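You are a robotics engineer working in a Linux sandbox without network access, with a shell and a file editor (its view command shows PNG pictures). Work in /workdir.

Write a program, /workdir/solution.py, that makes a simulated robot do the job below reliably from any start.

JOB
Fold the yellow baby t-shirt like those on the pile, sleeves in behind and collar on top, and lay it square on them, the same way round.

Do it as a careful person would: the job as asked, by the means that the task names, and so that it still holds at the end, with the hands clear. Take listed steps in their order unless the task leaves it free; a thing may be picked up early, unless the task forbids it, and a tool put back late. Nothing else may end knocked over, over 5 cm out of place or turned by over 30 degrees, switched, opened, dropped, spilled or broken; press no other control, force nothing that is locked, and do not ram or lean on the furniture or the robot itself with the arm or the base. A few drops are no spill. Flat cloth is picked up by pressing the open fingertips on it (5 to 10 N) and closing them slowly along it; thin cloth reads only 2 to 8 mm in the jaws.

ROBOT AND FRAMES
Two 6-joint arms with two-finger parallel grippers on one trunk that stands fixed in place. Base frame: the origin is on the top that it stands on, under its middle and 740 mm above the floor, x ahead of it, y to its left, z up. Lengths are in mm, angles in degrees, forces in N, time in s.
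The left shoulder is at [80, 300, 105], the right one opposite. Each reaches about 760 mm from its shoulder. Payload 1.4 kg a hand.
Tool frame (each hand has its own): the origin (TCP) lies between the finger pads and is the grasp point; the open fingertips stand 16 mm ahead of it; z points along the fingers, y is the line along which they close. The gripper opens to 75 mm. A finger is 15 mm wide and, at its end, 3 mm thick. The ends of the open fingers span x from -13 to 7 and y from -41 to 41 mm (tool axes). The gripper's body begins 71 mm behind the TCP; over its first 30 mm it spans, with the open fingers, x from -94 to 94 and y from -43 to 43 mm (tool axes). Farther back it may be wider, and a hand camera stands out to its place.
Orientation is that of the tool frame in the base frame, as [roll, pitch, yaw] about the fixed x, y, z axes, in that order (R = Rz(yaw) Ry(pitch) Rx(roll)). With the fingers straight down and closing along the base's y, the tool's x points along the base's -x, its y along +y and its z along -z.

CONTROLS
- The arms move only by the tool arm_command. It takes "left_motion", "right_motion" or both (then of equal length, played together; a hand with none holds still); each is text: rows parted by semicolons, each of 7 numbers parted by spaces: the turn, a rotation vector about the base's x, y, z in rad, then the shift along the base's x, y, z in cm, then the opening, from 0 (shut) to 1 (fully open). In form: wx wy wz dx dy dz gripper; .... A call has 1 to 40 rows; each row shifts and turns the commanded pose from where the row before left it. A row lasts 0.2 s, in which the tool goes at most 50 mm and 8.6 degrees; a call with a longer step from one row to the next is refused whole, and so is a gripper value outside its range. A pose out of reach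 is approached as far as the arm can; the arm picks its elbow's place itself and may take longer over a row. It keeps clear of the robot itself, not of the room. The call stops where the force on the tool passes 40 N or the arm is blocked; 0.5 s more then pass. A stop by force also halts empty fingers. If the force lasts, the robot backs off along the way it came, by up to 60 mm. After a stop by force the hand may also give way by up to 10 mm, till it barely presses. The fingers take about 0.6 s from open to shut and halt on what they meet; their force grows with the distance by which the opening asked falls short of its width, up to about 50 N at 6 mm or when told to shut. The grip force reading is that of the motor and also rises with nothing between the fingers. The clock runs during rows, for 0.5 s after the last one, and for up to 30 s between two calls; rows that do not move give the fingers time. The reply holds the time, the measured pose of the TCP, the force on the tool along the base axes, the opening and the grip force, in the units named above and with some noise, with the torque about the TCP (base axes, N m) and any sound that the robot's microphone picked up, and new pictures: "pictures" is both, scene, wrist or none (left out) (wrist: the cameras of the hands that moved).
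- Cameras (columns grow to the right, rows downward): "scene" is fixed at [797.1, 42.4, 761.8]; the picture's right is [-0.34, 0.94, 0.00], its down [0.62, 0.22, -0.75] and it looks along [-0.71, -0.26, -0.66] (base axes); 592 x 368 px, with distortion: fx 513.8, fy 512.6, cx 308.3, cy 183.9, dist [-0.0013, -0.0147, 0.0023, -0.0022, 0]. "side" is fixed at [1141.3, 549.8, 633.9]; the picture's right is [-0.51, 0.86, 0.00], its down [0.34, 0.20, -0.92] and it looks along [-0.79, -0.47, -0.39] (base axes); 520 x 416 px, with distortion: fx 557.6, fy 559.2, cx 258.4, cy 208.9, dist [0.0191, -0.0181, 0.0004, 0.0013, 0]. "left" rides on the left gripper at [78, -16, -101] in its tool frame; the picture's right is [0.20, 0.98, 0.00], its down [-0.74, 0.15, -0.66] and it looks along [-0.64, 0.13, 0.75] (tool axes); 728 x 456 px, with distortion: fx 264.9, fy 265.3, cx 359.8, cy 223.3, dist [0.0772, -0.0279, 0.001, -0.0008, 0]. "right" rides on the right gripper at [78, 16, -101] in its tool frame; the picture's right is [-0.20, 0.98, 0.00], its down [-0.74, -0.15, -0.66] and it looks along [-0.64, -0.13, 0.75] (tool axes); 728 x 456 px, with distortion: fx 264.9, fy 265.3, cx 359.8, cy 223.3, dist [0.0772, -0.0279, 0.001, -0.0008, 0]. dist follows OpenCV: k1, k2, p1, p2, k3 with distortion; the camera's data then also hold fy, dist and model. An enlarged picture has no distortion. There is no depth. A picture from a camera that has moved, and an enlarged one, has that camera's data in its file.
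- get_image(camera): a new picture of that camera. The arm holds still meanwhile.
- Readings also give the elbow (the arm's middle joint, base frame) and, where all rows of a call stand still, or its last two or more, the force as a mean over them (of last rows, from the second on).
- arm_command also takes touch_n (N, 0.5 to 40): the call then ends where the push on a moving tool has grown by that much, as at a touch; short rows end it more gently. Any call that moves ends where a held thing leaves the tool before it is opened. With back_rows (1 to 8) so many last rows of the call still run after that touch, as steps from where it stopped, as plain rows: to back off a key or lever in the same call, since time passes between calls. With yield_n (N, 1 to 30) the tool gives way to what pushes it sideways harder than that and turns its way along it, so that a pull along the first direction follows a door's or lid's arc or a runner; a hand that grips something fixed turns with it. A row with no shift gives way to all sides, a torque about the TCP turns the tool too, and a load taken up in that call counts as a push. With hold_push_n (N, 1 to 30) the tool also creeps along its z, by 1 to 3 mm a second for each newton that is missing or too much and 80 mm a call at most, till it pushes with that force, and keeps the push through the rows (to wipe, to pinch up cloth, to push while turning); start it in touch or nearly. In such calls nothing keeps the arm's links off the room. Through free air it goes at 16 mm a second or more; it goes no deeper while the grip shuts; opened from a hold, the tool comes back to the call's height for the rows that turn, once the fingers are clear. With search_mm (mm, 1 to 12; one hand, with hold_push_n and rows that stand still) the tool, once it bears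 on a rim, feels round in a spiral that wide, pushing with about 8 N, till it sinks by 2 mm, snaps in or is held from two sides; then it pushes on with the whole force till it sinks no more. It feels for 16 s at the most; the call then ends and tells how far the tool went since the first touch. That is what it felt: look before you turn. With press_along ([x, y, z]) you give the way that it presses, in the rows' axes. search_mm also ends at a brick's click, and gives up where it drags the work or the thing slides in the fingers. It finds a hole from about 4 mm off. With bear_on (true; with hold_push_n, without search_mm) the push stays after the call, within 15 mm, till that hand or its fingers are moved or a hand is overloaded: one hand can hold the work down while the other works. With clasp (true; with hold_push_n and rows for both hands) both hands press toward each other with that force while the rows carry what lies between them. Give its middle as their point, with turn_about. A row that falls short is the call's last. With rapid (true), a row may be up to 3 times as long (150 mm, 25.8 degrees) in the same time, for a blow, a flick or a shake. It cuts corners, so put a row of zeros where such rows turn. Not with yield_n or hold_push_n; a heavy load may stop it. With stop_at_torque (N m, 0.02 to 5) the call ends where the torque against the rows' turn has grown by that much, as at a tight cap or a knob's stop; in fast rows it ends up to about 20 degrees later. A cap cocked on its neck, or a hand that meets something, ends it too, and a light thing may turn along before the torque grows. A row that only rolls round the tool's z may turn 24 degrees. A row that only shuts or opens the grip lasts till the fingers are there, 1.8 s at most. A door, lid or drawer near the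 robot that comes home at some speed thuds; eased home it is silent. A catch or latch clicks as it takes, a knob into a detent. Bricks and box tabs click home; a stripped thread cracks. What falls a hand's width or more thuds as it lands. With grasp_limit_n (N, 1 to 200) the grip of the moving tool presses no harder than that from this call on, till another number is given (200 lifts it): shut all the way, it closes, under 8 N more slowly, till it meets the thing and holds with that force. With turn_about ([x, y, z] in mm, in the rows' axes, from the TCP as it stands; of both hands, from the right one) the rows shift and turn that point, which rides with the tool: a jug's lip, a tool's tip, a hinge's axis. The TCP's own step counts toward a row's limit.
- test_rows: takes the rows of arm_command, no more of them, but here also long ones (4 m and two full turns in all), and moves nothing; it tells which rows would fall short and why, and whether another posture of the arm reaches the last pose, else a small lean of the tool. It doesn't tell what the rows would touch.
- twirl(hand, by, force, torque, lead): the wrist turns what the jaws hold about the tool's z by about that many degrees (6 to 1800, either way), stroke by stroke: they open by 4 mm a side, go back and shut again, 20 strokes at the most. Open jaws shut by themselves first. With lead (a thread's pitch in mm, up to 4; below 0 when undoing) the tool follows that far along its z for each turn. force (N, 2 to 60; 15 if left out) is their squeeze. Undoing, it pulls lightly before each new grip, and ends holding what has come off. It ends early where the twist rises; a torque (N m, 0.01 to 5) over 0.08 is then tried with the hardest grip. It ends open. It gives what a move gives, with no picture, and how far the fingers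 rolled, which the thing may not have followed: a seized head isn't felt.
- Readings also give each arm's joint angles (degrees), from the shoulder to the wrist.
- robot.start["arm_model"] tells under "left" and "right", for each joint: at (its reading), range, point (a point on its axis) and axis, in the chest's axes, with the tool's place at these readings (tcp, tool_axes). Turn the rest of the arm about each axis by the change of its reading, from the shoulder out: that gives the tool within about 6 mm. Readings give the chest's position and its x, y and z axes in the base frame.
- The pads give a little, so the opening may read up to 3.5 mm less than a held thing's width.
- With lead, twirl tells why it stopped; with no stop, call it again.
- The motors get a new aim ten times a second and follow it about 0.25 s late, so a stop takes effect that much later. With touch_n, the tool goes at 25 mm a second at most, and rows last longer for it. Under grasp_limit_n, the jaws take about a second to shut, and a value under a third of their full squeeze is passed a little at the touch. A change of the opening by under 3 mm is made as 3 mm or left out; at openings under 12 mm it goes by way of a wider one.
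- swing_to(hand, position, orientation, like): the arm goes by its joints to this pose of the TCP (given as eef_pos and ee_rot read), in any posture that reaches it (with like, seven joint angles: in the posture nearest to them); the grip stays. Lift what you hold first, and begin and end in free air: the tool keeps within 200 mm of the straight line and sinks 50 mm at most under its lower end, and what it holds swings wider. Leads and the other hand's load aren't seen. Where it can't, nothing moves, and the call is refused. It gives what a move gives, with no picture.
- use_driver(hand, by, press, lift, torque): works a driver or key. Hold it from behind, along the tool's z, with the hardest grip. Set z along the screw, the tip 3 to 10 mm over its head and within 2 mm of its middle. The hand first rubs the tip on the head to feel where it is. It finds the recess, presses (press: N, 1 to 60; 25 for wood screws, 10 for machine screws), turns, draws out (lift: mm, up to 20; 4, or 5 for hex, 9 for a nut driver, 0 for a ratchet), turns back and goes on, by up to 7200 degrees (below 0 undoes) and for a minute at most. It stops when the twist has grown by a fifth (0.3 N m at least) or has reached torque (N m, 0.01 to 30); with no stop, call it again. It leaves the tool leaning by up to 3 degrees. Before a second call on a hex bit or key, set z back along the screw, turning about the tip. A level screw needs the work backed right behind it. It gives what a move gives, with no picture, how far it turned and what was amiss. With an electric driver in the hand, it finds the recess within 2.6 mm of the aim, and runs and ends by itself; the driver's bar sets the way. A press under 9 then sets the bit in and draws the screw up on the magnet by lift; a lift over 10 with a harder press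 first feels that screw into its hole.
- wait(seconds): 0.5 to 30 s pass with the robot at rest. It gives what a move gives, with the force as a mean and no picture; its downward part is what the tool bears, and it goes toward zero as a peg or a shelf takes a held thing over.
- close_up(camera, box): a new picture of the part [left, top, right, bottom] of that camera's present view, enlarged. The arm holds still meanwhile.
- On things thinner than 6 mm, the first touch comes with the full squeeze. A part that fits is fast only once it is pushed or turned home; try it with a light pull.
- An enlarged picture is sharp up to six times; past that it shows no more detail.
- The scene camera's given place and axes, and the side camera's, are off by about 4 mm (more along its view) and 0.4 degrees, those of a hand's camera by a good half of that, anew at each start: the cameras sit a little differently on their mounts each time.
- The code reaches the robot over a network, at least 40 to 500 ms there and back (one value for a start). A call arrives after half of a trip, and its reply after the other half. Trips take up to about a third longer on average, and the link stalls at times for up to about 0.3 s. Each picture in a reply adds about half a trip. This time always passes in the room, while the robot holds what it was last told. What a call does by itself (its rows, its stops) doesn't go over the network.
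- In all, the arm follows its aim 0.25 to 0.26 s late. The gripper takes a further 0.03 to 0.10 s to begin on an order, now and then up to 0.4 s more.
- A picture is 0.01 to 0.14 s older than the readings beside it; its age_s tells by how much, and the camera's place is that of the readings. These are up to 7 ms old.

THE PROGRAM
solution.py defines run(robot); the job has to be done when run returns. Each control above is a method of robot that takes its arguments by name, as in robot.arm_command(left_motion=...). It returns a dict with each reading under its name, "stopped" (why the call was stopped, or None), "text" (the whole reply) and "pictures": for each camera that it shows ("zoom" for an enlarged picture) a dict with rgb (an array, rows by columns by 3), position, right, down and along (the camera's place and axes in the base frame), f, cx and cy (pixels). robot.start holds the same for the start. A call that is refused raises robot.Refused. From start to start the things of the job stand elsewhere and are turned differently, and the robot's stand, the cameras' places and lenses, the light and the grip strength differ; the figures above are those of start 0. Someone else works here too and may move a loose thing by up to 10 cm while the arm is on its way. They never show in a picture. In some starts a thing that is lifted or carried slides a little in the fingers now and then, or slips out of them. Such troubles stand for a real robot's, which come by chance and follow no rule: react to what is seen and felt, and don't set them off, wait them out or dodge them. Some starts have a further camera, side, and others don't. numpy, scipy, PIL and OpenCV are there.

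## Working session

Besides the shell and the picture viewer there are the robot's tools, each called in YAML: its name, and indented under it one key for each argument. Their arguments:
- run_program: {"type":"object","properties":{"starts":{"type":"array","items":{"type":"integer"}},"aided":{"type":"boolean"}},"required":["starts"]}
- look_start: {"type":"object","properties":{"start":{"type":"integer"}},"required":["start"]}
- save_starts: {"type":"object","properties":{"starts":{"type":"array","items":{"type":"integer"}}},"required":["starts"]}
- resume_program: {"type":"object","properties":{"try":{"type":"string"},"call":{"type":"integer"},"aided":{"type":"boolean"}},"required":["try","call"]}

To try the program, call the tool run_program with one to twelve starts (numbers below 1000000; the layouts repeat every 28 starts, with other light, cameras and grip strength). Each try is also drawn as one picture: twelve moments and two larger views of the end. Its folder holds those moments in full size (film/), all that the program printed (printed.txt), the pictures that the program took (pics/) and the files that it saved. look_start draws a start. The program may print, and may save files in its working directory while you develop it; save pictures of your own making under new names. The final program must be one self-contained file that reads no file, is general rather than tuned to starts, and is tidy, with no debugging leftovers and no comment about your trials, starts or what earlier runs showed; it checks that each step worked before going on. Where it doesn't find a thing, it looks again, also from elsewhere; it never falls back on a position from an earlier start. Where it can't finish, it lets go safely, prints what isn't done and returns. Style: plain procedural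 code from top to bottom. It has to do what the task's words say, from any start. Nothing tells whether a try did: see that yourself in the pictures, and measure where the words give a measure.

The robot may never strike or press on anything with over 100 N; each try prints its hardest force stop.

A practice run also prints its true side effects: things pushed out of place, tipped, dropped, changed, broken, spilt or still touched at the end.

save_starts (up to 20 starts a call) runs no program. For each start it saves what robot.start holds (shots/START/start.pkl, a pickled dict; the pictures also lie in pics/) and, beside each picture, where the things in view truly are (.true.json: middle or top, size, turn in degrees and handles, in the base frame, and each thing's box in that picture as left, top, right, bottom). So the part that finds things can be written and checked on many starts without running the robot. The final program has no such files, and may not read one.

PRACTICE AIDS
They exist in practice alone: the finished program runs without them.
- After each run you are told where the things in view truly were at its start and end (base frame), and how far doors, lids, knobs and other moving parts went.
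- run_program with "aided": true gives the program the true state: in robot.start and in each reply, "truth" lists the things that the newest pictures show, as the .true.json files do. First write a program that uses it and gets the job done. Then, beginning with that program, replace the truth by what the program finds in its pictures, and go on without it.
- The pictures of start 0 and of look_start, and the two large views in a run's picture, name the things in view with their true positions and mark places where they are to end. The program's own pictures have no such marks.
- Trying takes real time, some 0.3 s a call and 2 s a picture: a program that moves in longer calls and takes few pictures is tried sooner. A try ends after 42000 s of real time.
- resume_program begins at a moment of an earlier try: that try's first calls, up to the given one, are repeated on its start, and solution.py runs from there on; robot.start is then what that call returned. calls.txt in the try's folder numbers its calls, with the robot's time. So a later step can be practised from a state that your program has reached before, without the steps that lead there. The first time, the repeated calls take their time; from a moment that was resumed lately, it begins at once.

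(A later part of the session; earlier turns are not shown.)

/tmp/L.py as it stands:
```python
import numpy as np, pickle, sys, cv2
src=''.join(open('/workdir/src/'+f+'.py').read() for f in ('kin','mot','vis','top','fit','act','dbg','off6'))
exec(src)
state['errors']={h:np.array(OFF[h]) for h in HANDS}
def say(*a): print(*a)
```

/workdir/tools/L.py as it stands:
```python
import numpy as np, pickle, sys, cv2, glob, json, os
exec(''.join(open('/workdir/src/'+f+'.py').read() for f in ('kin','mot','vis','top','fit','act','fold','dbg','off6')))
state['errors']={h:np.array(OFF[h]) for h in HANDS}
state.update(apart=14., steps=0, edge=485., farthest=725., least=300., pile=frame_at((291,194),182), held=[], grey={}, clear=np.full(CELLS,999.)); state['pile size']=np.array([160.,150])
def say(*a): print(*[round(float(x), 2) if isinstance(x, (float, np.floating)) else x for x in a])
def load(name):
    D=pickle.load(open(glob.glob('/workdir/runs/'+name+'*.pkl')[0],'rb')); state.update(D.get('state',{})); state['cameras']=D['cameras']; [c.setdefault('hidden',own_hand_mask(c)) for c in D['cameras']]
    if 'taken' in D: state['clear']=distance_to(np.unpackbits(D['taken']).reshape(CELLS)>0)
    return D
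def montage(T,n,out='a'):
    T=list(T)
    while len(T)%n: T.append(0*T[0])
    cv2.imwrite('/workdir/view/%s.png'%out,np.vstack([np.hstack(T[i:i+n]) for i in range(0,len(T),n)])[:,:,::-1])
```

```bash
cd /workdir; sed -n 420,500p src/fold.py; cat src/main0.py src/dbg.py src/e35.py src/res.py src/e34.py | cut -c1-260
```

```text
              "creases": creases(nearest, mask, collar, top + 5.0) / 130.0,
              "pile uncovered": distance_to(mask)[largest(pile_cells(nearest)[0] & grown(mask, 40))].max(initial=0.0) / 24.0}
    say("RESULT", beyond.T.ravel(), "faults", np.array(list(faults.values())) * 100)
    keep(None, mask)
    zoom(at(points_of(mask).mean(0), 50), 200)
    return max(faults.values())


def swing_down(plan):
    carry(plan, 3, 7, speed=149.5)
    finish(plan, 7)


def turn_over(frame):
    """Lays the packet face up on the table; gives its length."""
    for attempt in range(3):
        _, mask, packet, size = find_packet(0.0, heading(frame[1][0]))
        long = np.clip(SHIRT_LENGTH - 4.0 - into(frame, packet[0])[0], size[0], size[0] + 15.0)
        ways = partial(turnings, mask, packet, long, True, frame_at((min(state["edge"] - 145.0, 310.0), lane(110.0)), TURNED))
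        plan = first_plan(ways(), 180.0) or first_plan(ways())
        if plan and grab(plan, mask):
            carry(plan, 0, 3, rest=2)
            swing_down(plan)
            return long
    raise Rumpled


def carry_to_pile(plan, ways, pause, least):
    """Carries the packet to this stop of its way, and after the pile if that has moved; gives the plan that then holds."""
    if carry(plan, 0, pause, rest=2) and pile_has_moved(least):
        plan = replanned(plan, ways(state["pile"])) or plan
        move(paths_of(plan, stops_of(plan, 0, pause)[-1:]), rest=3)
    return plan


def square_up(place):
    """Pushes the pile's top shirt back by its closed end if it has been drawn from this place."""
    pile, end = state["pile"], -state["pile size"][0] / 2 - 6.0
    back = into(pile, place[0])[0]
    way = [stop(out_of(pile, (end + u, 0.0)), PILE_HEIGHT - 16.0, 0.0, 30.0 * pile[1][0]) for u in (-25.0, back, back - 25.0)]
    plan = 8.0 < back < 45.0 and first_plan([action([way[0][:2]], pile[1][:1], [way], STAND_OFF, 0.0, slack=90.0, thick=60.0, edge=False)])
    say("SQUARE", back, plan and plan["cost"])
    if plan:
        go_over(plan)
        if move(paths_of(plan, [PINCH - 1, PINCH + 2])) and move(paths_of(plan, stops_of(plan, 1, 2)), speed=10.0):
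            state["pile"] = out_of(pile, (back, 0.0)), pile[1]
        finish(plan, 2)


def stack(long):
    """Brings the packet onto the pile, by one hand where two do not reach, and lays it again till it is neat and square there."""
    floor, way = 0.0, TURNED
    cameras, mask, packet, size = find_packet(floor, way)
    for good_enough in (0.8, 0.85, 1.0):
        long, place = max(size[0] - 8.0, long - 5.0), state["pile"]
        ways = partial(turnings, mask, packet, long, False)
        lift = first_plan(ways(place), 180.0) or first_plan(ways(place))
        plan = lift or not floor and first_plan(haulings(packet, place))
        if not plan:
            break
        if grab(plan, mask):
            if lift:
                swing_down(carry_to_pile(plan, ways, 3, 15.0))
            else:
                finish(carry_to_pile(plan, partial(haulings, packet), -2, 8.0), -2)
                square_up(place)
            floor, way = PILE_HEIGHT, heading(state["pile"][1][0])
        cameras, mask, packet, size = find_packet(floor, way)
        allowed = min(0.85 + state["steps"] / 300.0, good_enough if lift and size[1] < STACKED[1] + 8.0 else 1.0)
        if floor and untidiness(cameras, mask, packet, size) < allowed:
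            return
    raise Rumpled


def run(robot):
    begin(robot)
    try:
        if not (calibrate() or calibrate()):
            raise Failed("the hands' cameras cannot be calibrated on the arms' base plates")
        find_table()
        while True:
            with suppress(Rumpled):
                stack(turn_over(fold(*flatten())))
                break
        print("The t-shirt lies folded on the pile.")
    except (Failed, robot.Refused) as failure:
        for hand in filter(holds, HANDS):
            let_go([hand])
        print("Not done:", failure)
    say("END", state["steps"], int(time.time() - T0))

import time, pickle, json, traceback
np.set_printoptions(precision=0, suppress=True, linewidth=200)
T0 = time.time()
def say(*a):
    if a == ('',): return
    with open('log.txt', 'a') as f: print(*[round(float(x), 2) if isinstance(x, (float, np.floating)) else x for x in a], file=f)
def log(rows, options, r):
    s = ' | '.join('%s %s lag%s F%s w%.1f/%d' % (h[0], np.round(pose(h)[0] + pose(h)[1] @ FINGERTIPS).astype(int), np.round(lag(h)).astype(int), np.round(r[h + '_wrist_force']).astype(int), width(h), r[h + '_grip_force']) for h in rows)
    keys = tuple(k + ':' for k in r if 'reach' not in k and 'sound' not in k) + ('left joints allow', 'right joints allow')
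    extra = [l for l in r['text'].split('\n') if l.strip() and not l.startswith(keys)]
    say('  t%.1f real%.0f n%d %s %s %s' % (r['time_s'], time.time() - T0, len(next(iter(rows.values()))), s, 'PUSH' * ('hold_push_n' in options), ('!! ' + ' '.join(extra)[:300]) * bool(extra)))
    note(r)
def note(r):
    for t in r.get('truth', []) or []:
        if t['name'] == 'baby t-shirt': state['truth'] = t
        if t['name'].startswith('folded'): state.setdefault('piles', {})[int(t['centre'][2] > 20)] = [int(v) for v in (*t['centre'][:2], t['yaw'])]
def note_why(*a): state['why'] = state.get('why', [])[-30:] + [a]
def why():
    for w in state.pop('why', []): say('WHY', *w)
def merged(cameras):
    out = np.zeros(CELLS + (3,))
    for c in cameras[::-1]:
        rgb, seen = top_view(c); out[seen] = rgb[seen]
    out[(state['clear'] > 1) & (state['clear'] < 2.5)] = (0, 2, 2)
    return out
def shown(rgb, mask=None, marks=()):
    im = np.clip(rgb * 125, 0, 255).astype(np.uint8).copy()
    if mask is not None: im[mask & ~grown(mask, -1)] = (255, 0, 255)
    for k, m in enumerate(marks):
        c = cell(m); cv2.circle(im, (int(c[1]), int(c[0])), 5, [(255, 0, 0), (0, 0, 255), (0, 255, 0), (0, 255, 255), (255, 255, 255), (0, 0, 0)][k % 6], -1)
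    (x0, y0), (x1, y1) = cell([60, -440]), cell([540, 240])
    return im[x0:x1, y0:y1][::-1, ::-1]
def keep_views(tag, cameras, **more):
    n = state['kept'] = state.get('kept', 0) + (tag != 'held'); name = 'top%02d_%s' % (n, tag) if tag != 'held' else 'held%02d_%04d' % (n, state['last']['time_s'])
    pickle.dump(dict(cameras=cameras, state={k: v for k, v in state.items() if k not in ('robot', 'last', 'why', 'cameras', 'clear')}, taken=np.packbits(state['clear'] < 1), time=state['last']['time_s'], **more), open(name + '.pkl', 'wb'))
    return name
LIMIT = 3900
def keep_cameras(cameras):
    state['cameras'] = cameras
    if time.time() - T0 > LIMIT: raise Failed('practice time is up')
def keep(plan, mask):
    tag = [f.name for f in traceback.extract_stack() if f.name not in ('keep', 'approach', 'grab', 'lay', '<listcomp>')][-1] if plan else 'end'; jobs = [plan['jobs'][h] for h in HANDS if h in plan['jobs']] if plan else []
    name = keep_views(tag, state['cameras'], plan=plan)
    cv2.imwrite(name + '.png', shown(merged(state['cameras']), mask, [j['spot'] for j in jobs] + [j['end'] for j in jobs])[:, :, ::-1])
    t = state.get('truth')
    say('KEPT', name, 't', state['last']['time_s'], 'area', int(mask.sum()), 'cost', plan and round(plan['cost']), t and [np.round(t[k]).astype(int).tolist() for k in ('own_corners', 'neck', 'top_z')] or '', state.get('piles', ''))
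def zoom(point, size, cam='side'):
    if cam not in state['robot'].start['pictures'] and state['robot'].start['time_s'] < 1: cam = 'scene'
    c = look(cam); u, v = project(c, point); r = size / 2 * c['lens'][0, 0] / length(point - c['position']); h, w = c['rgb'].shape[:2]
    u, v = np.clip(u, r * 1.25, w - r * 1.25), np.clip(v, r, h - r)
    return state['robot'].close_up(camera=cam, box=[int(u - r * 1.25), int(v - r), int(u + r * 1.25), int(v + r)])

def run(robot):
    resume(robot)
    cameras, mask = find_things(); frame = flat_frame(mask, hem_in(mask, []))
    with suppress(Rumpled):
        for side in SIDES:
            mask, frame = placed(mask, frame, edges_of(mask, frame, 1.0).max() + 35.0 * (side > 0))
            fold_side(mask, frame, side, list(ROWS))
            mask, frame = followed(mask, frame, -side)
        keep(None, mask); zoom(at(points_of(mask).mean(0), 15), 300)
    say("END", time.time() - T0)

RESUMES = {177.1: ({'left': [0.077, 0.774, 0.599, -2.836, 0.004, 3.219, -7.718, -1.045, -0.311, -0.19, 0.103, 0.025, 5.044, -1.069, -4.851], 'right': [-0.193, 0.614, 0.539, -1.052, 0.422, -2.779, -0.964, 1.933, -0.337, -0.198, -0.344, -0.046, 1.673, 1.698, -7.
def resume(robot):
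    begin(robot); note(robot.start)
    errors, grey, edge, farthest, xy, way, size = RESUMES[min(RESUMES, key=lambda t: abs(t - robot.start['time_s']))]
    state['errors'] = {h: np.array(e) for h, e in errors.items()}
    state['grey'] = {h: np.array(e) for h, e in grey.items()}
    state.update(edge=edge, farthest=farthest, pile=frame_at(xy, way)); state['pile size'] = np.array(size)

plain_carry = carry_to_pile
def carry_to_pile(plan, ways, pause, least):
    if pause == 3: return plain_carry(plan, ways, pause, least)
    def tell(): say("AT", into(state["pile"], pose("right")[0][:2]), state.get("piles"))
    carry(plan, 0, 12, pictures="wrist"); tell()
    carry(plan, 12, 13, pictures="wrist"); tell()
    (p, axes, o), (p0, axes0, _) = paths_of(plan, stops_of(plan, 13, 14))["right"][-1], paths_of(plan, stops_of(plan, 12, 13))["right"][-1]
    for s in (0.4, 0.7, 1.0):
        move({"right": [(p0 + s * (p - p0), Rotation.from_rotvec(s * turn_between(axes0, axes)).as_matrix() @ axes0, o)]}, pictures="wrist"); tell()
    if pile_has_moved(least):
        plan = replanned(plan, ways(state["pile"])) or plan
        move(paths_of(plan, stops_of(plan, 0, pause)[-1:]), rest=3, pictures="wrist"); tell()
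    return plan
```

```bash
cd /workdir; cat src/act.py src/mot.py
```

```text
# ---------------------------------------------------------------- planning a pinch and a carry

SCOOP = 0.2  # this tilt for each mm of cloth sets the outer finger on the table while the inner one is on the cloth
SKIM = -2.0  # this tilt keeps the outer finger from catching the pile's top shirt
PINCH = 2  # the number of the stop at which the fingers close
# Releases, as steps of (back against the hand's tilt, up, share of that tilt, opening).
BRUSH_OFF = (0.0, 0.0, 1.0, 24.0), (8.0, 2.0, 1.0, 40.0), (18.0, 10.0, 0.6, 56.0), (8.0, 70.0, 0.6, 56.0)
SLIP_OFF = (0.0, 0.0, 1.0, 24.0), (0.0, 2.0, 1.0, 30.0), (7.0, 10.0, 1.0, 36.0), (35.0, 55.0, 1.0, 36.0)
LIFT_OFF = (0.0, 0.0, 1.0, 16.0), (0.0, 2.0, 1.0, 26.0), (3.0, 10.0, 1.0, 28.0), (15.0, 55.0, 0.7, 32.0)
SIDE_OFF = (0.0, 0.0, 1.0, 14.0), (2.0, 2.0, 1.0, 20.0), (14.0, 12.0, 1.0, 22.0), (30.0, 55.0, 0.7, 26.0)
STAND_OFF = (0.0, 0.0, 1.0, 0.0), (0.0, 5.0, 1.0, 0.0), (0.0, 20.0, 1.0, 0.0), (0.0, 75.0, 1.0, 0.0)


def stop(xy, z, turn=0.0, tilt=(0.0, 0.0)):
    """A place of the fingertips, with the hand's turn since the pinch and its wished tilt."""
    return [xy[0], xy[1], z, turn, *tilt]


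def floor_at(spot):
    return PILE_HEIGHT * (np.abs(into(state["pile"], spot)) < state["pile size"] / 2).all()


def action(spots, inwards, ways, release, opening=44.0, slack=25.0, thick=10.0, edge=True):
    """A job for each spot: pinch there, closing along inward give or take slack, carry along the stops of way, and release.

    With edge the inner finger is set on the spot; without, the fingers close on it from the two sides.
    """
    stops = [np.array([stop(spot, floor_at(spot) + z) for spot in spots]) for z in (thick + 65.0, thick + 14.0, 0.0, 14.0)]
    marks = [PINCH]
    for goal in np.swapaxes(np.array(ways, float), 0, 1):
        count = max(length((goal - stops[-1])[:, :3]).max() / 146.0, np.abs(goal - stops[-1])[:, 3].max() / 25.0)
        stops += list(np.linspace(stops[-1], goal, int(count) + 2)[1:])
        marks.append(len(stops) - 1)
    openings = np.r_[opening * (np.arange(len(stops)) <= PINCH), [step[3] for step in release]]
    stops += [goal + [stop(-back * unit(tilt), rise, 0.0, (share - 1.0) * tilt) for tilt in goal[:, 4:]] for back, rise, share, _ in release]
    return [dict(number=i, spot=np.asarray(spots[i], float), end=goal[i, :2], inward=unit(inwards[i]), stops=own, marks=marks,
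                 opening=opening, openings=openings, slack=slack, thick=thick, edge=edge) for i, own in enumerate(np.swapaxes(stops, 0, 1))]


def yaw_for(hand, job, sense):
    way = bearing(hand, job["spot"])
    return way + wrap(heading(job["inward"]) - 90.0 * (sense + 1 - job["edge"]) - way)


def slant_of(sense, angles):
    yaw, lean, tilt = np.moveaxis(angles, -1, 0)
    return lean[..., None] * toward(yaw) + sense * tilt[..., None] * toward(yaw + 90.0)


def route_for(job, sense, angles):
    """A hand's places and axes for its (yaw, lean, tilt) at each stop."""
    axes = tool_axes(angles[..., 0], slant_of(sense, angles))
    places = tcp_for(job["stops"][:, :3], axes, job["openings"])
    places[..., :PINCH + 1, :2] -= sense * toward(angles[..., :PINCH + 1, 0] + 90.0) * job["edge"] * job["opening"] / 2.0
    return places, axes


def awkwardness(hand, job, sense, angles):
    stops, (yaw, lean, tilt) = job["stops"], np.moveaxis(angles, -1, 0)
    twist = yaw - stops[:, 3]
    steady = np.r_[0.3, 1.0, 1.5, 0.3, np.full(len(stops) - 5, 0.12)]
    return np.concatenate([0.02 * lean, 0.02 * tilt, 0.05 * lean[..., [PINCH]],
                           0.15 * ((slant_of(sense, angles) * unit(stops[:, 4:])).sum(-1) - length(stops[:, 4:])),
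                           0.08 * (yaw[..., [PINCH]] - yaw_for(hand, job, sense)), 0.05 * (twist[..., -8:] - twist[..., [PINCH]]),
                           *(steady * np.diff(angle) for angle in (twist, lean, tilt))], -1)


def planned(jobs, senses):
    """The plan for these jobs of the hands with the least awkward angles that leave the arms room, or None."""
    count = len(next(iter(jobs.values()))["stops"])
    if len(jobs) == 2 and unit((jobs["left"]["stops"] - jobs["right"]["stops"])[:, :2])[:, 1].min() < -0.75:
        return None
    start, free = np.zeros((2, count, len(jobs), 3))
    for i, (hand, job) in enumerate(jobs.items()):
        ways, yaw = bearing(hand, job["stops"]), yaw_for(hand, job, senses[i])
        if abs(yaw - ways[PINCH]) > 112.0 + job["slack"]:
            return None
        rolls = np.clip(yaw + job["stops"][:, 3] - ways, -100.0, 100.0)
        start[:, i], free[:, i] = np.c_[ways + rolls, 20.0 * toward(-rolls) * [1.0, senses[i]]], (min(3.0 * job["slack"], 100.0), 80.0, 80.0)
        tilt = SKIM if floor_at(job["spot"]) else SCOOP * job["thick"]
        start[PINCH, i], free[PINCH, i] = (yaw, 10.0, tilt * job["edge"]), (job["slack"], 37.0, 0.1)

    def routes(x):
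        return {hand: route_for(jobs[hand], senses[i], x.reshape(*x.shape[:-1], *start.shape)[..., i, :]) for i, hand in enumerate(jobs)}

    def room(x):
        own, balls = zip(*(room_for(hand, *route) for hand, route in routes(x).items()))
        apart = gaps(*balls, *(arm_balls(hand, PARKED[hand]) for hand in HANDS if hand not in jobs))
        return np.concatenate([*own, (apart - state["apart"]) / 2.0], -1)

    def cramped(x):
        return 2.0 * np.maximum(0.0, 5.5 - room(x))

    def awkward(x):
        angles = x.reshape(*x.shape[:-1], *start.shape)
        return np.concatenate([awkwardness(hand, jobs[hand], senses[i], angles[..., i, :]) for i, hand in enumerate(jobs)], -1)

    def slopes(x):
        by_stop = cramped(x + 0.01 * np.tile(np.eye(start[0].size), count)) - cramped(x)
        return np.vstack([block_diag(*np.moveaxis(by_stop, 0, -1)), (awkward(x + 0.01 * np.eye(len(x))) - awkward(x)).T]) / 0.01

    fit = least_squares(lambda x: np.r_[cramped(x).ravel(), awkward(x)], start.ravel(), slopes,
                        ((start - free).ravel(), (start + free).ravel()), ftol=3e-3, max_nfev=40)
    note_why(list(jobs), senses, round(fit.cost), room(fit.x).min(1).round(), room(fit.x).argmin(1))
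    for hand, (places, axes) in routes(fit.x).items():
        tips = places[PINCH] + (FINGERTIPS + np.outer(SIDES, [0.0, jobs[hand]["opening"] / 2, 0.0])) @ axes[PINCH].T
        if clear_of_things(tips).min() < 15.0 and not floor_at(jobs[hand]["spot"]):
            return None
    return dict(cost=fit.cost, jobs=jobs, senses=senses, routes=routes(fit.x)) if room(fit.x).min() > 1.5 else None


def first_plan(actions, most=np.inf, orders=None):
    """The best plan, with the hands in one of these orders or in any, for the first of these actions that has one; else None."""
    for jobs in actions:
        plans = [planned(dict(zip(hands, jobs)), senses) for hands in orders or itertools.permutations(HANDS, len(jobs))
                 for senses in itertools.product(SIDES, repeat=len(jobs))]
        plans = [plan for plan in plans if plan and plan["cost"] < most]
        if plans:
            return min(plans, key=lambda plan: plan["cost"])
    return None


def replanned(plan, actions):
    """The plan for the first of these actions that the hands can do with the same grips; else None."""
    plans = (planned({hand: jobs[job["number"]] for hand, job in plan["jobs"].items()}, plan["senses"]) for jobs in actions)
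    return next(filter(None, plans), None)


# ---------------------------------------------------------------- pinching and carrying

def holds(hand):
    return width(hand) > 1.0 and state["last"][hand + "_grip_force"] > 3.5


def let_go(hands):
    poses = {hand: pose(hand) for hand in hands}
    move({hand: [(p + (rise + 22.0 * abs(axes[2, 1])) * UP, axes, 44.0) for rise in (0.0, 2.0, 30.0)] for hand, (p, axes) in poses.items()})


def pinch(jobs, routes, deeper, longer):
    """Presses the open fingertips on the cloth, so much deeper in and so many times as long, and closes them along it."""
    def over(hand, shift):
        places, axes = routes[hand]
        return places[PINCH] + shift + at(deeper * jobs[hand]["inward"], 0.0), axes[PINCH], jobs[hand]["opening"]

    if not (move({hand: [over(hand, (job["thick"] + 14.0) * UP)] for hand, job in jobs.items()})
            and move({hand: [over(hand, at(0.8 * lag(hand), z)) for z in (14.0, 0.0)] for hand in jobs})):
        return
    rows = {}
    for hand, job in jobs.items():
        wide, count = job["opening"], round(job["opening"] / 12.0)
        along = at(routes[hand][1][PINCH, :, 1], 0.0)
        along *= 1.0 if along[:2] @ job["inward"] > 0 else -1.0
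        rows[hand] = [(np.zeros(3), 0.5 * along * side, wide) for side in (-1, 1) * 2 * longer]
        rows[hand] += [(np.zeros(3), (0.45 * wide / count if job["edge"] and i < count else 1.2 * (-1) ** i) * along,
                        max(0.0, 1.0 - (i + 1) / count) * wide) for i in range(count + 1)]
    if not send(rows, hold_push_n=9.0, press_along=[0, 0, -1]):
        move({hand: [(pose(hand)[0] + rise * UP, pose(hand)[1], 0.0) for rise in (1.0, 2.0, 3.0)] for hand in jobs})


def go_over(plan):
    """Takes the hands over the plan's spots; gives their cameras."""
    goals = {hand: joints_for(hand, places[0], axes[0])[0] for hand, (places, axes) in plan["routes"].items()}
    return views_from({**PARKED, **goals}, max(job["opening"] for job in plan["jobs"].values()))


def approach(plan, mask):
    """Goes over the plan's spots; tells whether the shirt still lies as in mask."""
    keep(plan, mask)
    jobs, cameras = plan["jobs"].values(), go_over(plan)
    height = floor_at(points_of(mask).mean(0)) + 0.6 * max(job["thick"] for job in jobs)
    state["moved"] = has_moved(mask, cameras, height) and not state.get("moved")
    say("MOVED" * int(state["moved"]))
    return not state["moved"]


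def grab(plan, mask, step=4.0):
    """Pinches the plan's spots, a step farther in after each miss; tells whether all hands hold."""
    jobs, routes = plan["jobs"], plan["routes"]
    if not approach(plan, mask):
        return False
    for attempt in range(3):
        pinch(jobs, routes, attempt * step, 1 + attempt)
        jobs = {hand: job for hand, job in jobs.items() if not holds(hand)}
        if not jobs:
            state["apart"] = APART
            return True
        say("MISSED", *jobs)
        let_go(jobs)
    let_go(routes)
    return False


def stops_of(plan, first, last):
    """The numbers of the stops that lead from one stop of the action's way to another; 0 is the pinch."""
    marks = next(iter(plan["jobs"].values()))["marks"]
    return list(range(marks[first] + 1, marks[last] + 1))


def paths_of(plan, numbers):
    return {hand: [(places[i], axes[i], plan["jobs"][hand]["openings"][i]) for i in numbers] for hand, (places, axes) in plan["routes"].items()}


def carry(plan, first=0, last=-1, **options):
    """Carries the cloth along a part of the way, also if some of it slips out; tells whether all hands still hold it."""
    routes, numbers = plan["routes"], stops_of(plan, first, last)
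    for attempt in range(4):
        if not numbers or move(paths_of(plan, numbers), **options):
            return all(map(holds, routes))
        nearest = np.argmin(sum(length(places[numbers] - pose(hand)[0]) for hand, (places, _) in routes.items()))
        numbers = numbers[nearest + 1:]
    return False


def finish(plan, first=0):
    """Carries the cloth to the end of the way and lets go; tells whether it was held till then."""
    held = carry(plan, first)
    if not move(paths_of(plan, range(-4, 0))):
        let_go(plan["routes"])
    say("  held", held)
    return held


def slide(mask, spots, ends):
    """Presses the shut fingers on two spots of the shirt and slides it over the table till they are at ends."""
    plan = first_plan([action(spots, ends - spots, [[stop(end, 0.0)] for end in ends], STAND_OFF, 0.0, slack=90.0, edge=False)])
    if plan and approach(plan, mask):
        move(paths_of(plan, [PINCH - 1]))
        move(paths_of(plan, [PINCH]))
        if move(paths_of(plan, [PINCH] * 4 + [-4]), speed=14.0, hold_push_n=5.0, press_along=[0, 0, -1]):
            move(paths_of(plan, [-2, -1]))
        else:
            let_go(HANDS)


# ---------------------------------------------------------------- moving

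PARKED = {"left": np.array([25.0, -20.0, 75.0, 85.0, 0.0, -40.0]),
          "right": np.array([-25.0, -20.0, 75.0, 85.0, 0.0, 40.0])}
SURVEY = {"left": np.array([-27.0, 7.0, 33.0, 88.0, -30.0, -105.0]),
          "right": np.array([-6.0, -9.0, 63.0, 88.0, 52.0, 88.0])}
ASIDE = {"left": np.array([27.0, -32.0, 73.0, 92.0, -24.0, -105.0]),
         "right": np.array([-40.0, -18.0, 72.0, 90.0, -27.0, -105.0])}
OUTWARD = {"left": np.array([50.0, -23.0, 74.0, 92.0, -24.0, -63.0]),
           "right": np.array([-69.0, -23.0, 74.0, 92.0, 24.0, 63.0])}
JAW = 75.0
APART = 14.0  # the least gap between the two arms


def offset(hand, p, axes, sign):
    """The pose to which the joints' offsets (sign 1) or their reverse (sign -1) take this one."""
    q = joints_for(hand, p, axes)[0]
    points, turns = arm_points(hand, np.array([q, q + sign * state["errors"][hand][JOINT_OFFSETS]]))
    return p + points[1, -1] - points[0, -1], turns[1] @ turns[0].T @ axes


def as_read(hand, p, axes):
    p, axes = offset(hand, p, axes, -1)
    return p - state["errors"][hand][FOOT_SHIFT], axes


def reading(hand, reply=None):
    reply = reply or state["last"]
    return (np.array(reply[hand + "_eef_pos"], float),
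            Rotation.from_euler("xyz", reply[hand + "_ee_rot"], degrees=True).as_matrix())


def pose(hand, reply=None):
    p, axes = reading(hand, reply)
    return offset(hand, p + state["errors"][hand][FOOT_SHIFT], axes, 1)


def lag(hand):
    """From where the hand has come to rest to where it is commanded."""
    return state["aim"][hand][0] - reading(hand)[0]


def joints(hand):
    return joints_for(hand, *pose(hand))[0]


def width(hand):
    return state["last"][hand + "_width"]


def begin(robot):
    state.clear()
    state.update(robot=robot, last=robot.start, farthest=FARTHEST, clear=np.full(CELLS, 999.0), grey={}, held=[], least=np.inf, steps=0,
                 apart=APART)
    state["errors"] = {hand: 0.0 * USUAL_ERRORS for hand in HANDS}
    state["aim"] = {hand: reading(hand) for hand in HANDS}
    state["opening"] = {hand: JAW if width(hand) > 20 else 0.0 for hand in HANDS}


def send(rows, **options):
    """Plays each hand's rows of (turn, shift, opening); tells whether all of them ran."""
    text = {hand + "_motion": "; ".join(" ".join("%.4f" % v for v in [*turn, *(shift / 10.0), opening / JAW])
                                        for turn, shift, opening in steps) for hand, steps in rows.items()}
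    reply = state["last"] = state["robot"].arm_command(**text, **options)
    state["apart"] += 1.5 * ("the other arm" in reply["text"])
    whole = not reply["stopped"] and "out of reach" not in reply["text"]
    for hand, steps in rows.items():
        p, axes = state["aim"][hand]
        for turn, shift, opening in steps:
            p, axes = p + shift, Rotation.from_rotvec(turn).as_matrix() @ axes
        if "hold_push_n" in options:
            p = at(p, reading(hand)[0][2] - 5.0)
        state["aim"][hand] = (p, axes) if whole else reading(hand)
        state["opening"][hand] = opening if whole or width(hand) > 12.0 else 0.0
    log(rows, options, reply)
    return whole


def move(paths, speed=48.0, rest=0, pictures="none", **options):
    """Takes each hand through its (position, axes, opening); both reach their n-th one together."""
    turn_step = 0.0029 * max(speed, 50.0)
    now = dict(state["aim"])
    rows = {hand: [] for hand in paths}
    for goals in zip(*paths.values()):
        legs = {}
        for hand, (p, axes, opening) in zip(paths, goals):
            p, axes = as_read(hand, p, axes)
            legs[hand] = turn_between(now[hand][1], axes), p - now[hand][0], opening
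            now[hand] = p, axes
        count = max(max(length(turn) / turn_step, length(shift) / speed) for turn, shift, _ in legs.values())
        count = max(1, int(np.ceil(count)))
        for hand, (turn, shift, opening) in legs.items():
            rows[hand] += [(turn / count, shift / count, opening)] * count
    for steps in rows.values():
        steps += [(np.zeros(3), np.zeros(3), steps[-1][2])] * rest
    total = len(next(iter(rows.values())))
    if speed > 50.0:
        options["rapid"] = True
    return all(send({hand: steps[first:first + 40] for hand, steps in rows.items()},
                    pictures=pictures if first + 40 >= total else "none", **options) for first in range(0, total, 40))


def sweep(stations):
    """The joint angles of both arms in small steps through these stations."""
    steps = {hand: [] for hand in HANDS}
    for start, end in zip(stations, stations[1:]):
        longest = 0.0
        for hand in HANDS:
            points, axes = arm_points(hand, np.linspace(start[hand], end[hand], 9))
            turns = Rotation.from_matrix(axes[1:] @ np.swapaxes(axes[:-1], 1, 2)).magnitude()
            longest = max(longest, 8 * length(np.diff(points[:, -1], axis=0)).max() / 85.0, 8 * turns.max() / 0.24)
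        for hand in HANDS:
            steps[hand] += list(np.linspace(start[hand], end[hand], int(longest) + 2)[1:])
    return {hand: np.array(q) for hand, q in steps.items()}


def swing_path(goals):
    """A way for both arms to these joint angles (a hand with none stays) that keeps them clear of each other."""
    start = {hand: joints(hand) for hand in HANDS}
    end = {**start, **goals}
    detours = [[], *([{**start, hand: end[hand]}] for hand in HANDS), *([{**start, hand: PARKED[hand]},
               {**end, hand: PARKED[hand]}] for hand in HANDS), [PARKED]]
    found = []
    for detour in detours:
        steps = sweep([start, *detour, end])
        apart = gaps(*(arm_balls(hand, steps[hand]) for hand in HANDS)).min(-1)
        found.append((min(apart.min() - min(apart[-1], APART + 6.0), 0.0), -len(apart), steps))
    steps = max(found, key=lambda way: way[:2])[2]
    return {hand: [(points[-1], axes) for points, axes in zip(*arm_points(hand, steps[hand]))] for hand in HANDS}


def swing(goals, opening=0.0, **options):
    """Moves the arms through free air to these joint angles, and sets the opening at the end."""
    for attempt in range(4):
        paths = {hand: [(*step, opening if i >= len(path) - 3 else state["opening"][hand]) for i, step in enumerate(path)]
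                 for hand, path in swing_path(goals).items()}
        if move(paths, speed=100.0, **options):
            return
        for hand in HANDS:
            points, axes = arm_points(hand, joints(hand) + [7.0 * SIDE[hand], -1.5 * attempt, -2.0, 0.0, 0.0, 0.0])
            move({hand: [(points[-1], axes, JAW / 2)]})
    raise Failed("the arms do not get to where they are sent")
```

```bash
cd /workdir; ls old; for d in old/src06* old/src07*; do echo "== $d"; sed -n '/^def side_folds/,/^def crease_seen/p' $d/fold.py | head -24; done; nproc; uptime
```

```text
act.py
dbg.py
e1.py
e2.py
e3.py
e4.py
e5.py
e6.py
kin.py
lib0.py
mot.py
src058
src060
src065
src066
src067
src068
src069
src070
src071
src071b
top.py
v2
v3
v4
v5
vis.py
== old/src060
def side_folds(mask, frame, side, parts, pull=0.0):
    """Ways to turn these parts of one side onto the back, the sleeve farther by pull."""
    rows, out = np.arange(172.0, 300.0, 8.0), side * frame[1][1]
    edges = np.array([edge_at(mask, frame, u, side) for u in rows])
    cuff = min(np.average(rows, weights=np.maximum(edges - edges.max() + 30.0, 0.0)) + 14.0, 256.0)
    for low, opening in itertools.product((40.0, 60.0), (44.0, 32.0)):
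        spots, ways = [], []
        for u, slant, mirror, raised in ({"body": (low, 0.0, 159.0, 0.0), "sleeve": (cuff, 0.14, 186.0 - pull, 6.0)}[part] for part in parts):
            start = edge_at(mask, frame, u, side) - 22.0
            end = mirror - start
            arch = [(start - 12, 22, 0), (start - 24, 36, 0), ((start - 24 + end) / 2, 38 + 0.15 * (start - end), 0),
                    (end - 3, 41 + raised, 5), (end - 9, 31 + raised, 25), (end, 16 + raised, 35)]
            spots.append(out_of(frame, (u, side * start)))
            ways.append([stop(out_of(frame, (u + slant * (v - start), side * v)), z, 0.0, tilt * out) for v, z, tilt in arch])
        yield action(spots, [-out, -out], ways, LIFT_OFF, opening, slack=30.0)


def fold_side(mask, frame, side, parts):
    """Turns these parts of one side onto the back, drawing the sleeve on till the shoulder is seen to be narrow enough."""
    plan = first_plan(side_folds(mask, frame, side, parts), 90.0)
    if not plan:
        parts = parts[-1:]
        plan = first_plan(side_folds(mask, frame, side, parts))
    say("SIDE", side, plan and [(h, parts[j["number"]]) for h, j in plan["jobs"].items()])
== old/src065
def side_folds(mask, frame, side, parts, pull=0.0):
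    """Ways to turn these parts of one side onto the back, the sleeve farther by pull."""
    rows, out = np.arange(172.0, 300.0, 8.0), side * frame[1][1]
    edges = np.array([edge_at(mask, frame, u, side) for u in rows])
    cuff = min(np.average(rows, weights=np.maximum(edges - edges.max() + 30.0, 0.0)) + 14.0, 256.0)
    for low, opening in itertools.product((32.0, 52.0), (40.0, 30.0)):
        near, far = edge_at(mask, frame, low, side) - 16.0, edge_at(mask, frame, cuff, side) - 20.0
        end = 212.0 - pull - far
        arches = {"body": (low, near, 0.0, [(near - 10, 20, 5), (near - 20, 29, 20), (near / 2 + 20, 32, 35), (58, 30, 42), (57, 23, 48), (60, 16, 50)]),
                  "sleeve": (cuff, far, 0.14, [(far - 12, 22, 0), (far - 24, 34, 0), ((far - 24 + end) / 2, 32 + 0.15 * (far - end), 0),
                                               (end, 38, 10), (end - 4, 30, 25), (end - 2, 22, 35)])}
        spots, ways = [], []
        for u, start, slant, arch in map(arches.get, parts):
            spots.append(out_of(frame, (u, side * start)))
            ways.append([stop(out_of(frame, (u + slant * (v - start), side * v)), z, 0.0, tilt * out) for v, z, tilt in arch])
        yield action(spots, [-out, -out], ways, SIDE_OFF, opening, slack=30.0)


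def crease_seen(hand, frame, side):
== old/src066
def side_folds(mask, frame, side, parts, pull=0.0):
    """Ways to turn these parts of one side onto the back, the sleeve farther by pull."""
    rows, out = np.arange(172.0, 300.0, 8.0), side * frame[1][1]
    edges = np.array([edge_at(mask, frame, u, side) for u in rows])
    cuff = min(np.average(rows, weights=np.maximum(edges - edges.max() + 30.0, 0.0)) + 14.0, 256.0)
    for low, opening in itertools.product((32.0, 52.0), (40.0, 30.0)):
        near, far = edge_at(mask, frame, low, side) - 16.0, edge_at(mask, frame, cuff, side) - 20.0
        inner, end = 54.0 - 3.0 * side, 202.0 - pull - far
        arches = {"body": (low, near, 0.1, [(near - 10, 20, 5), (near - 20, 30, 20), ((near - 20 + inner) / 2, 33, 35),
                                          (inner - 2, 30, 42), (inner - 3, 23, 48), (inner, 16, 50)]),
                  "sleeve": (cuff, far, 0.09, [(far - 12, 22, 0), (far - 24, 34, 0), ((far - 24 + end) / 2, 32 + 0.15 * (far - end), 0),
                                               (end, 38, 10), (end - 4, 30, 25), (end - 2, 22, 35)])}
        spots, ways = [], []
        for u, start, slant, arch in map(arches.get, parts):
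            spots.append(out_of(frame, (u, side * start)))
            ways.append([stop(out_of(frame, (u + slant * (v - start), side * v)), z, 0.0, tilt * out) for v, z, tilt in arch])
        yield action(spots, [-out, -out], ways, SIDE_OFF, opening, slack=30.0)


def crease_seen(hand, frame, side):
== old/src067
def side_folds(mask, frame, side, parts, pull=0.0):
    """Ways to turn these parts of one side onto the back, the sleeve farther by pull."""
    rows, out = np.arange(172.0, 300.0, 8.0), side * frame[1][1]
    edges = np.array([edge_at(mask, frame, u, side) for u in rows])
    cuff = min(np.average(rows, weights=np.maximum(edges - edges.max() + 30.0, 0.0)) + 14.0, 256.0)
    for low, opening in itertools.product((32.0, 52.0), (40.0, 30.0)):
        near, far = edge_at(mask, frame, low, side) - 16.0, edge_at(mask, frame, cuff, side) - 20.0
        inner, end = 54.0 - 3.0 * side, 202.0 - pull - far
        arches = {"body": (low, near, 0.1, [(near - 10, 20, 5), (near - 20, 30, 20), ((near - 20 + inner) / 2, 33, 35),
                                          (inner - 2, 30, 42), (inner - 3, 23, 48), (inner, 16, 50)]),
                  "sleeve": (cuff, far, 0.09, [(far - 12, 22, 0), (far - 24, 34, 0), ((far - 24 + end) / 2, 32 + 0.15 * (far - end), 0),
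                                               (end, 38, 10), (end - 4, 30, 25), (end - 2, 22, 35)])}
        spots, ways = [], []
        for u, start, slant, arch in map(arches.get, parts):
            spots.append(out_of(frame, (u, side * start)))
            ways.append([stop(out_of(frame, (u + slant * (v - start), side * v)), z, 0.0, tilt * out) for v, z, tilt in arch])
        yield action(spots, [-out, -out], ways, SIDE_OFF, opening, slack=30.0)


def crease_seen(hand, frame, side):
== old/src068
def side_folds(mask, frame, side, parts, pull=0.0):
    """Ways to turn these parts of one side onto the back, the sleeve farther by pull."""
    rows, out = np.arange(172.0, 300.0, 8.0), side * frame[1][1]
    edges = np.array([edge_at(mask, frame, u, side) for u in rows])
    cuff = min(np.average(rows, weights=np.maximum(edges - edges.max() + 30.0, 0.0)) + 14.0, 256.0)
    for low, opening in itertools.product((32.0, 52.0), (40.0, 30.0)):
        near, far = edge_at(mask, frame, low, side) - 16.0, edge_at(mask, frame, cuff, side) - 20.0
        inner, end = 50.0 - 6.0 * side, 130.0 - far / 2 - pull
        arches = {"body": (low, near, 0.1, [(near - 10, 20, 5), (near - 20, 30, 20), ((near - 20 + inner) / 2, 33, 35),
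                                          (inner - 2, 30, 42), (inner - 3, 23, 48), (inner, 16, 50)]),
                  "sleeve": (cuff, far, 0.03, [(far - 12, 22, 0), (far - 24, 34, 0), ((far - 24 + end) / 2, 32 + 0.15 * (far - end), 0),
                                               (end, 38, 10), (end - 4, 30, 25), (end - 2, 22, 35)])}
        spots, ways = [], []
        for u, start, slant, arch in map(arches.get, parts):
            spots.append(out_of(frame, (u, side * start)))
            ways.append([stop(out_of(frame, (u + slant * (v - start), side * v)), z, 0.0, tilt * out) for v, z, tilt in arch])
        yield action(spots, [-out, -out], ways, SIDE_OFF, opening, slack=30.0)


def crease_seen(hand, frame, side):
== old/src069
def side_folds(mask, frame, side, parts, pull=0.0):
    """Ways to turn these parts of one side onto the back, the sleeve farther by pull."""
    rows, out = np.arange(172.0, 300.0, 8.0), side * frame[1][1]
    edges = np.array([edge_at(mask, frame, u, side) for u in rows])
    cuff = min(np.average(rows, weights=np.maximum(edges - edges.max() + 30.0, 0.0)) + 14.0, 256.0)
    for low, opening in itertools.product((32.0, 52.0), (40.0, 30.0)):
        near, far = edge_at(mask, frame, low, side) - 16.0, edge_at(mask, frame, cuff, side) - 20.0
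        inner, end, slant = 51.0 - 5.0 * side, 130.0 - far / 2 - pull, np.interp(far, (140.0, 175.0), (0.04, 0.15))
        arches = {"body": (low, near, 0.1, [(near - 10, 20, 5), (near - 20, 30, 20), ((near - 20 + inner) / 2, 33, 35),
                                          (inner - 2, 30, 42), (inner - 3, 23, 48), (inner, 16, 50)]),
                  "sleeve": (cuff, far, slant, [(far - 12, 22, 0), (far - 24, 34, 0), ((far - 24 + end) / 2, 32 + 0.15 * (far - end), 0),
                                                (end, 38, 10), (end - 4, 30, 25), (end - 2, 22, 35)])}
        spots, ways = [], []
        for u, start, slant, arch in map(arches.get, parts):
            spots.append(out_of(frame, (u, side * start)))
            ways.append([stop(out_of(frame, (u + slant * (v - start), side * v)), z, 0.0, tilt * out) for v, z, tilt in arch])
        yield action(spots, [-out, -out], ways, SIDE_OFF, opening, slack=30.0)


def crease_seen(hand, frame, side):
== old/src070
def side_folds(mask, frame, side, parts, pull=0.0):
    """Ways to turn these parts of one side onto the back, the sleeve farther by pull."""
    rows, out = np.arange(172.0, 300.0, 8.0), side * frame[1][1]
    edges = np.array([edge_at(mask, frame, u, side) for u in rows])
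    cuff = min(np.average(rows, weights=np.maximum(edges - edges.max() + 30.0, 0.0)) + 14.0, 256.0)
    for low, opening in itertools.product((32.0, 52.0), (40.0, 30.0)):
        near, far = edge_at(mask, frame, low, side) - 16.0, edge_at(mask, frame, cuff, side) - 20.0
        inner, end = 39.0 - 6.0 * side, 140.0 + 8.0 * side - 0.6 * far - pull
        arches = {"body": (low, near, 0.1, [(near - 10, 20, 5), (near - 20, 30, 20), ((near - 20 + inner) / 2, 33, 35),
                                          (inner - 2, 30, 42), (inner - 3, 23, 48), (inner, 16, 50)]),
                  "sleeve": (cuff, far, 0.05, [(far - 12, 22, 0), (far - 24, 34, 0), ((far - 24 + end) / 2, 32 + 0.15 * (far - end), 0),
                                                (end, 38, 10), (end - 4, 30, 25), (end - 2, 22, 35)])}
        spots, ways = [], []
        for u, start, slant, arch in map(arches.get, parts):
            spots.append(out_of(frame, (u, side * start)))
            ways.append([stop(out_of(frame, (u + slant * (v - start), side * v)), z, 0.0, tilt * out) for v, z, tilt in arch])
        yield action(spots, [-out, -out], ways, SIDE_OFF, opening, slack=30.0)


def crease_seen(hand, frame, side):
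== old/src071
def side_folds(mask, frame, side, parts, pull=0.0):
    """Ways to turn these parts of one side onto the back, the sleeve farther by pull."""
    rows, out = np.arange(172.0, 300.0, 8.0), side * frame[1][1]
    edges = np.array([edge_at(mask, frame, u, side) for u in rows])
    cuff = min(np.average(rows, weights=np.maximum(edges - edges.max() + 30.0, 0.0)) + 14.0, 256.0)
    for low, opening in itertools.product((32.0, 52.0), (40.0, 30.0)):
        near, far = edge_at(mask, frame, low, side) - 16.0, edge_at(mask, frame, cuff, side) - 20.0
        inner, end = 39.0 - 6.0 * side, np.interp(far, (120.0, 190.0), (70.0 + 10.0 * side, 13.0)) - pull
        arches = {"body": (low, near, 0.1, [(near - 10, 20, 5), (near - 20, 30, 20), ((near - 20 + inner) / 2, 33, 35),
                                          (inner - 2, 30, 42), (inner - 3, 23, 48), (inner, 16, 50)]),
                  "sleeve": (cuff, far, 0.05, [(far - 12, 22, 0), (far - 24, 34, 0), ((far - 24 + end) / 2, 32 + 0.15 * (far - end), 0),
                                                (end, 38, 10), (end - 4, 30, 25), (end - 2, 22, 35)])}
        spots, ways = [], []
        for u, start, slant, arch in map(arches.get, parts):
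            spots.append(out_of(frame, (u, side * start)))
            ways.append([stop(out_of(frame, (u + slant * (v - start), side * v)), z, 0.0, tilt * out) for v, z, tilt in arch])
        yield action(spots, [-out, -out], ways, SIDE_OFF, opening, slack=30.0)


def crease_seen(hand, frame, side):
== old/src071b
def side_folds(mask, frame, side, parts, pull=0.0):
    """Ways to turn these parts of one side onto the back, the sleeve farther by pull."""
    rows, out = np.arange(172.0, 300.0, 8.0), side * frame[1][1]
    edges = np.array([edge_at(mask, frame, u, side) for u in rows])
    cuff = min(np.average(rows, weights=np.maximum(edges - edges.max() + 30.0, 0.0)) + 14.0, 256.0)
    for low, opening in itertools.product((32.0, 52.0), (40.0, 30.0)):
        near, far = edge_at(mask, frame, low, side) - 16.0, edge_at(mask, frame, cuff, side) - 20.0
        inner, end = 39.0 - 6.0 * side, np.interp(far, (120.0, 190.0), (70.0 + 10.0 * side, 13.0)) - pull
        arches = {"body": (low, near, 0.1, [(near - 10, 20, 5), (near - 20, 30, 20), ((near - 20 + inner) / 2, 33, 35),
                                          (inner - 2, 30, 42), (inner - 3, 23, 48), (inner, 16, 50)]),
                  "sleeve": (cuff, far, 0.05, [(far - 12, 22, 0), (far - 24, 34, 0), ((far - 24 + end) / 2, 32 + 0.15 * (far - end), 0),
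                                                (end, 38, 10), (end - 4, 30, 25), (end - 2, 22, 35)])}
        spots, ways = [], []
        for u, start, slant, arch in map(arches.get, parts):
            spots.append(out_of(frame, (u, side * start)))
            ways.append([stop(out_of(frame, (u + slant * (v - start), side * v)), z, 0.0, tilt * out) for v, z, tilt in arch])
        yield action(spots, [-out, -out], ways, SIDE_OFF, opening, slack=30.0)


def crease_seen(hand, frame, side):
2
 00:43:36 up 1 day,  3:58,  0 users,  load average: 0.05, 0.05, 0.14
```

```bash
cd /workdir; ls tools; cat tools/st.py; cat tools/fs.sh; ls -d runs/07[34]* 2>/dev/null || ls
```

```text
L.py
ac.py
b.py
cal.py
cam.py
cat2.py
col.py
ed.py
errors.json
ev.py
feas.py
ff.py
fitcol.py
fs.sh
fv.py
grip.py
hf.py
hh.py
hl.py
hov.py
hv.py
lab.sh
lab2.sh
last.sh
lg.sh
m0.py
m1.py
manh.py
mkres.py
mock.py
mont.py
nk.py
nk2.py
nk3.py
piles.json
pm.sh
recal.py
rv.py
sf.py
st.py
sum.sh
sv.py
tb.py
tc.py
tf.py
tf2.py
tf3.py
tw.py
var.py
wr.py
wr2.py
wv.py
# the stages of each fold: flat, left fold, slid, strip, packet, flipped, on the pile
exec(open('/workdir/tools/L.py').read())
import multiprocessing as mp
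K=float(os.environ.get('K',.72))
def tile(f,w):
    D=load(f[14:-4]); m=shirt_mask(D['cameras'],12.); mid=points_of(m).mean(0); z=15.
    if floor_at(mid): z=62.; m=shirt_mask(D['cameras'],z); mid=points_of(m).mean(0)
    c=min(D['cameras'],key=lambda c:length(c['position'][:2]-mid)+(m&~top_view(c,z)[1]).sum()/10)
    U,V=np.meshgrid(np.arange(178,-178,-1.),np.arange(w,-w,-1.),indexing='ij'); P=(np.stack([U,V],-1)+mid-CORNER).astype(np.float32)
    im=cv2.resize(cv2.remap(np.clip(top_view(c,z)[0]*140,0,255).astype(np.uint8),P[...,1],P[...,0],1),None,fx=K,fy=K,interpolation=cv2.INTER_AREA)
    cv2.putText(im,f.split('start')[1][:9].replace('top',''),(3,12),0,0.45,(255,0,0),1); return im
def job(d):
    F=[f for f in sorted(glob.glob(d+'/top*.pkl')) if not f.endswith(('slide.pkl','pile.pkl'))]; R=[]
    for i,f in enumerate(F):
        if f.endswith('_fold.pkl'):
            T=[tile(g,w) if j<3 or not g.endswith('spread.pkl') else 0*tile(g,w) for j,(g,w) in enumerate(zip(F[i-2:i+3],(195,160,100,95,105)))]
            R.append(np.hstack(T))
    return R
T=sum(mp.Pool(2).map(job,sorted(sum((glob.glob('/workdir/runs/'+a) for a in sys.argv[1:]),[]))),[])
W=max(t.shape[1] for t in T); T=[np.pad(t,((0,0),(0,W-t.shape[1]),(0,0))) for t in T]
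for j in range(0,len(T),10): montage(T[j:j+10],2,'abcd'[j//10])
#!/bin/bash
# folding story
cd /workdir; for a in "$@"; do for d in runs/$a; do echo "== ${d#*start}"; grep -v '^  t' $d/log.txt | grep 'flat?\|held \[\|edges\|SLIDE\|SIDE\|PACKET\|MOVED\|SPREAD\|HEM\|held False\|MISSED' | awk '/SPREAD/{printf "S";last="";next} /^HEM/{printf (/up/?"U":"H");last="";next} /flat\?/{last=$0; sub(/.*sleeves/," sl",last); next} {if(last){printf "%s;",last; last=""}; printf "%s;",$0}' | sed 's/\.\([] ,]\)/\1/g; s/  */ /g; s/\[ /[/g; s/ \[[01], [01], [01], [01]\]//g; s/MISSED /M/g; s/ edges / e/g; s/ held / h/g; s/SLIDE \[[^]]*\] \[[^]]*\]/SLIDE/g'"; s/[(]'\(.\)[a-z]*', '\(.\)[a-z]*'[)]/\1\2/g; s/SIDE 1.0 .rb, ls./LEFT/g; s/SIDE -1.0 .lb, rs./RIGHT/g"; echo; done; done
runs/073_start201
runs/074_start206
```

```bash
cd /workdir; ls runs/073_start201 runs/074_start206 runs/073_start201/pics | head -80; tools/fs.sh '073*' '074*'; cat tools/L.py
```

```text
runs/073_start201:
calls.txt
film
film.png
held02_0223.pkl
held04_0271.pkl
held04_0273.pkl
log.txt
pics
printed.txt
solution.py
top01_slide.pkl
top01_slide.png
top02_fold_side.pkl
top02_fold_side.png
top03_slide.pkl
top03_slide.png
top04_fold_side.pkl
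top04_fold_side.png
top05_end.pkl
top05_end.png

runs/073_start201/pics:
074_left.json
074_left.png
074_right.json
074_right.png
075_left.json
075_left.png
075_right.json
075_right.png
076_left.json
076_left.png
076_right.json
076_right.png
078_left.json
078_left.png
078_right.json
078_right.png
084_left.json
084_left.png
084_right.json
084_right.png
085_left.json
085_left.png
085_right.json
085_right.png
087_left.json
087_left.png
087_right.json
087_right.png
093_left.json
093_left.png
096_left.json
096_left.png
096_right.json
096_right.png
097_left.json
097_left.png
097_right.json
097_right.png
099_left.json
099_left.png
099_right.json
099_right.png
105_left.json
105_left.png
105_right.json
105_right.png
106_left.json
106_left.png
106_right.json
106_right.png
107_left.json
107_left.png
107_right.json
107_right.png
113_right.json
113_right.png
115_right.json
== 201
 sl [175 195]; e[142 -85] 2.4 neck;SLIDE; e[137 -86] 1.7 [126 126 126 126 129 161 166] [127 125 125 126 167 193 168] 1.89;LEFT; h[52 54 57 24]; e[133 -85] 2.0 [67 67 66 64 60 58 55] [127 125 125 125 165 193 175] 2.69;SLIDE; e[137 -43] 4.2 [72 71 70 67 63 62 57] [127 125 125 125 165 193 172] 2.41;RIGHT; h[62 71 78 83]; h[59 67 75 81]; e[134 -52] 5.2 [72 71 69 67 62 59 52] [67 66 64 62 59 72 88] 2.19;
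== 206
 sl [155 165]; e[127 -49] 1.4 neck;LEFT; h[55 56 59 22]; e[122 -54] 3.0 [64 65 64 62 60 57 56] [121 122 121 120 120 142 158] 1.97;SLIDE; e[123 -26] -2.5 [68 68 67 64 61 59 58] [121 122 121 120 119 143 157] 2.63;RIGHT; h[69 78 69 36]; e[120 -30] -1.2 [68 68 67 64 62 59 56] [76 75 77 75 73 74 77] 1.1;
import numpy as np, pickle, sys, cv2, glob, json, os
exec(''.join(open('/workdir/src/'+f+'.py').read() for f in ('kin','mot','vis','top','fit','act','fold','dbg','off6')))
state['errors']={h:np.array(OFF[h]) for h in HANDS}
state.update(apart=14., steps=0, edge=485., farthest=725., least=300., pile=frame_at((291,194),182), held=[], grey={}, clear=np.full(CELLS,999.)); state['pile size']=np.array([160.,150])
def say(*a): print(*[round(float(x), 2) if isinstance(x, (float, np.floating)) else x for x in a])
def load(name):
    D=pickle.load(open(glob.glob('/workdir/runs/'+name+'*.pkl')[0],'rb')); state.update(D.get('state',{})); state['cameras']=D['cameras']; [c.setdefault('hidden',own_hand_mask(c)) for c in D['cameras']]
    if 'taken' in D: state['clear']=distance_to(np.unpackbits(D['taken']).reshape(CELLS)>0)
    return D
def montage(T,n,out='a'):
    T=list(T)
    while len(T)%n: T.append(0*T[0])
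    cv2.imwrite('/workdir/view/%s.png'%out,np.vstack([np.hstack(T[i:i+n]) for i in range(0,len(T),n)])[:,:,::-1])
```

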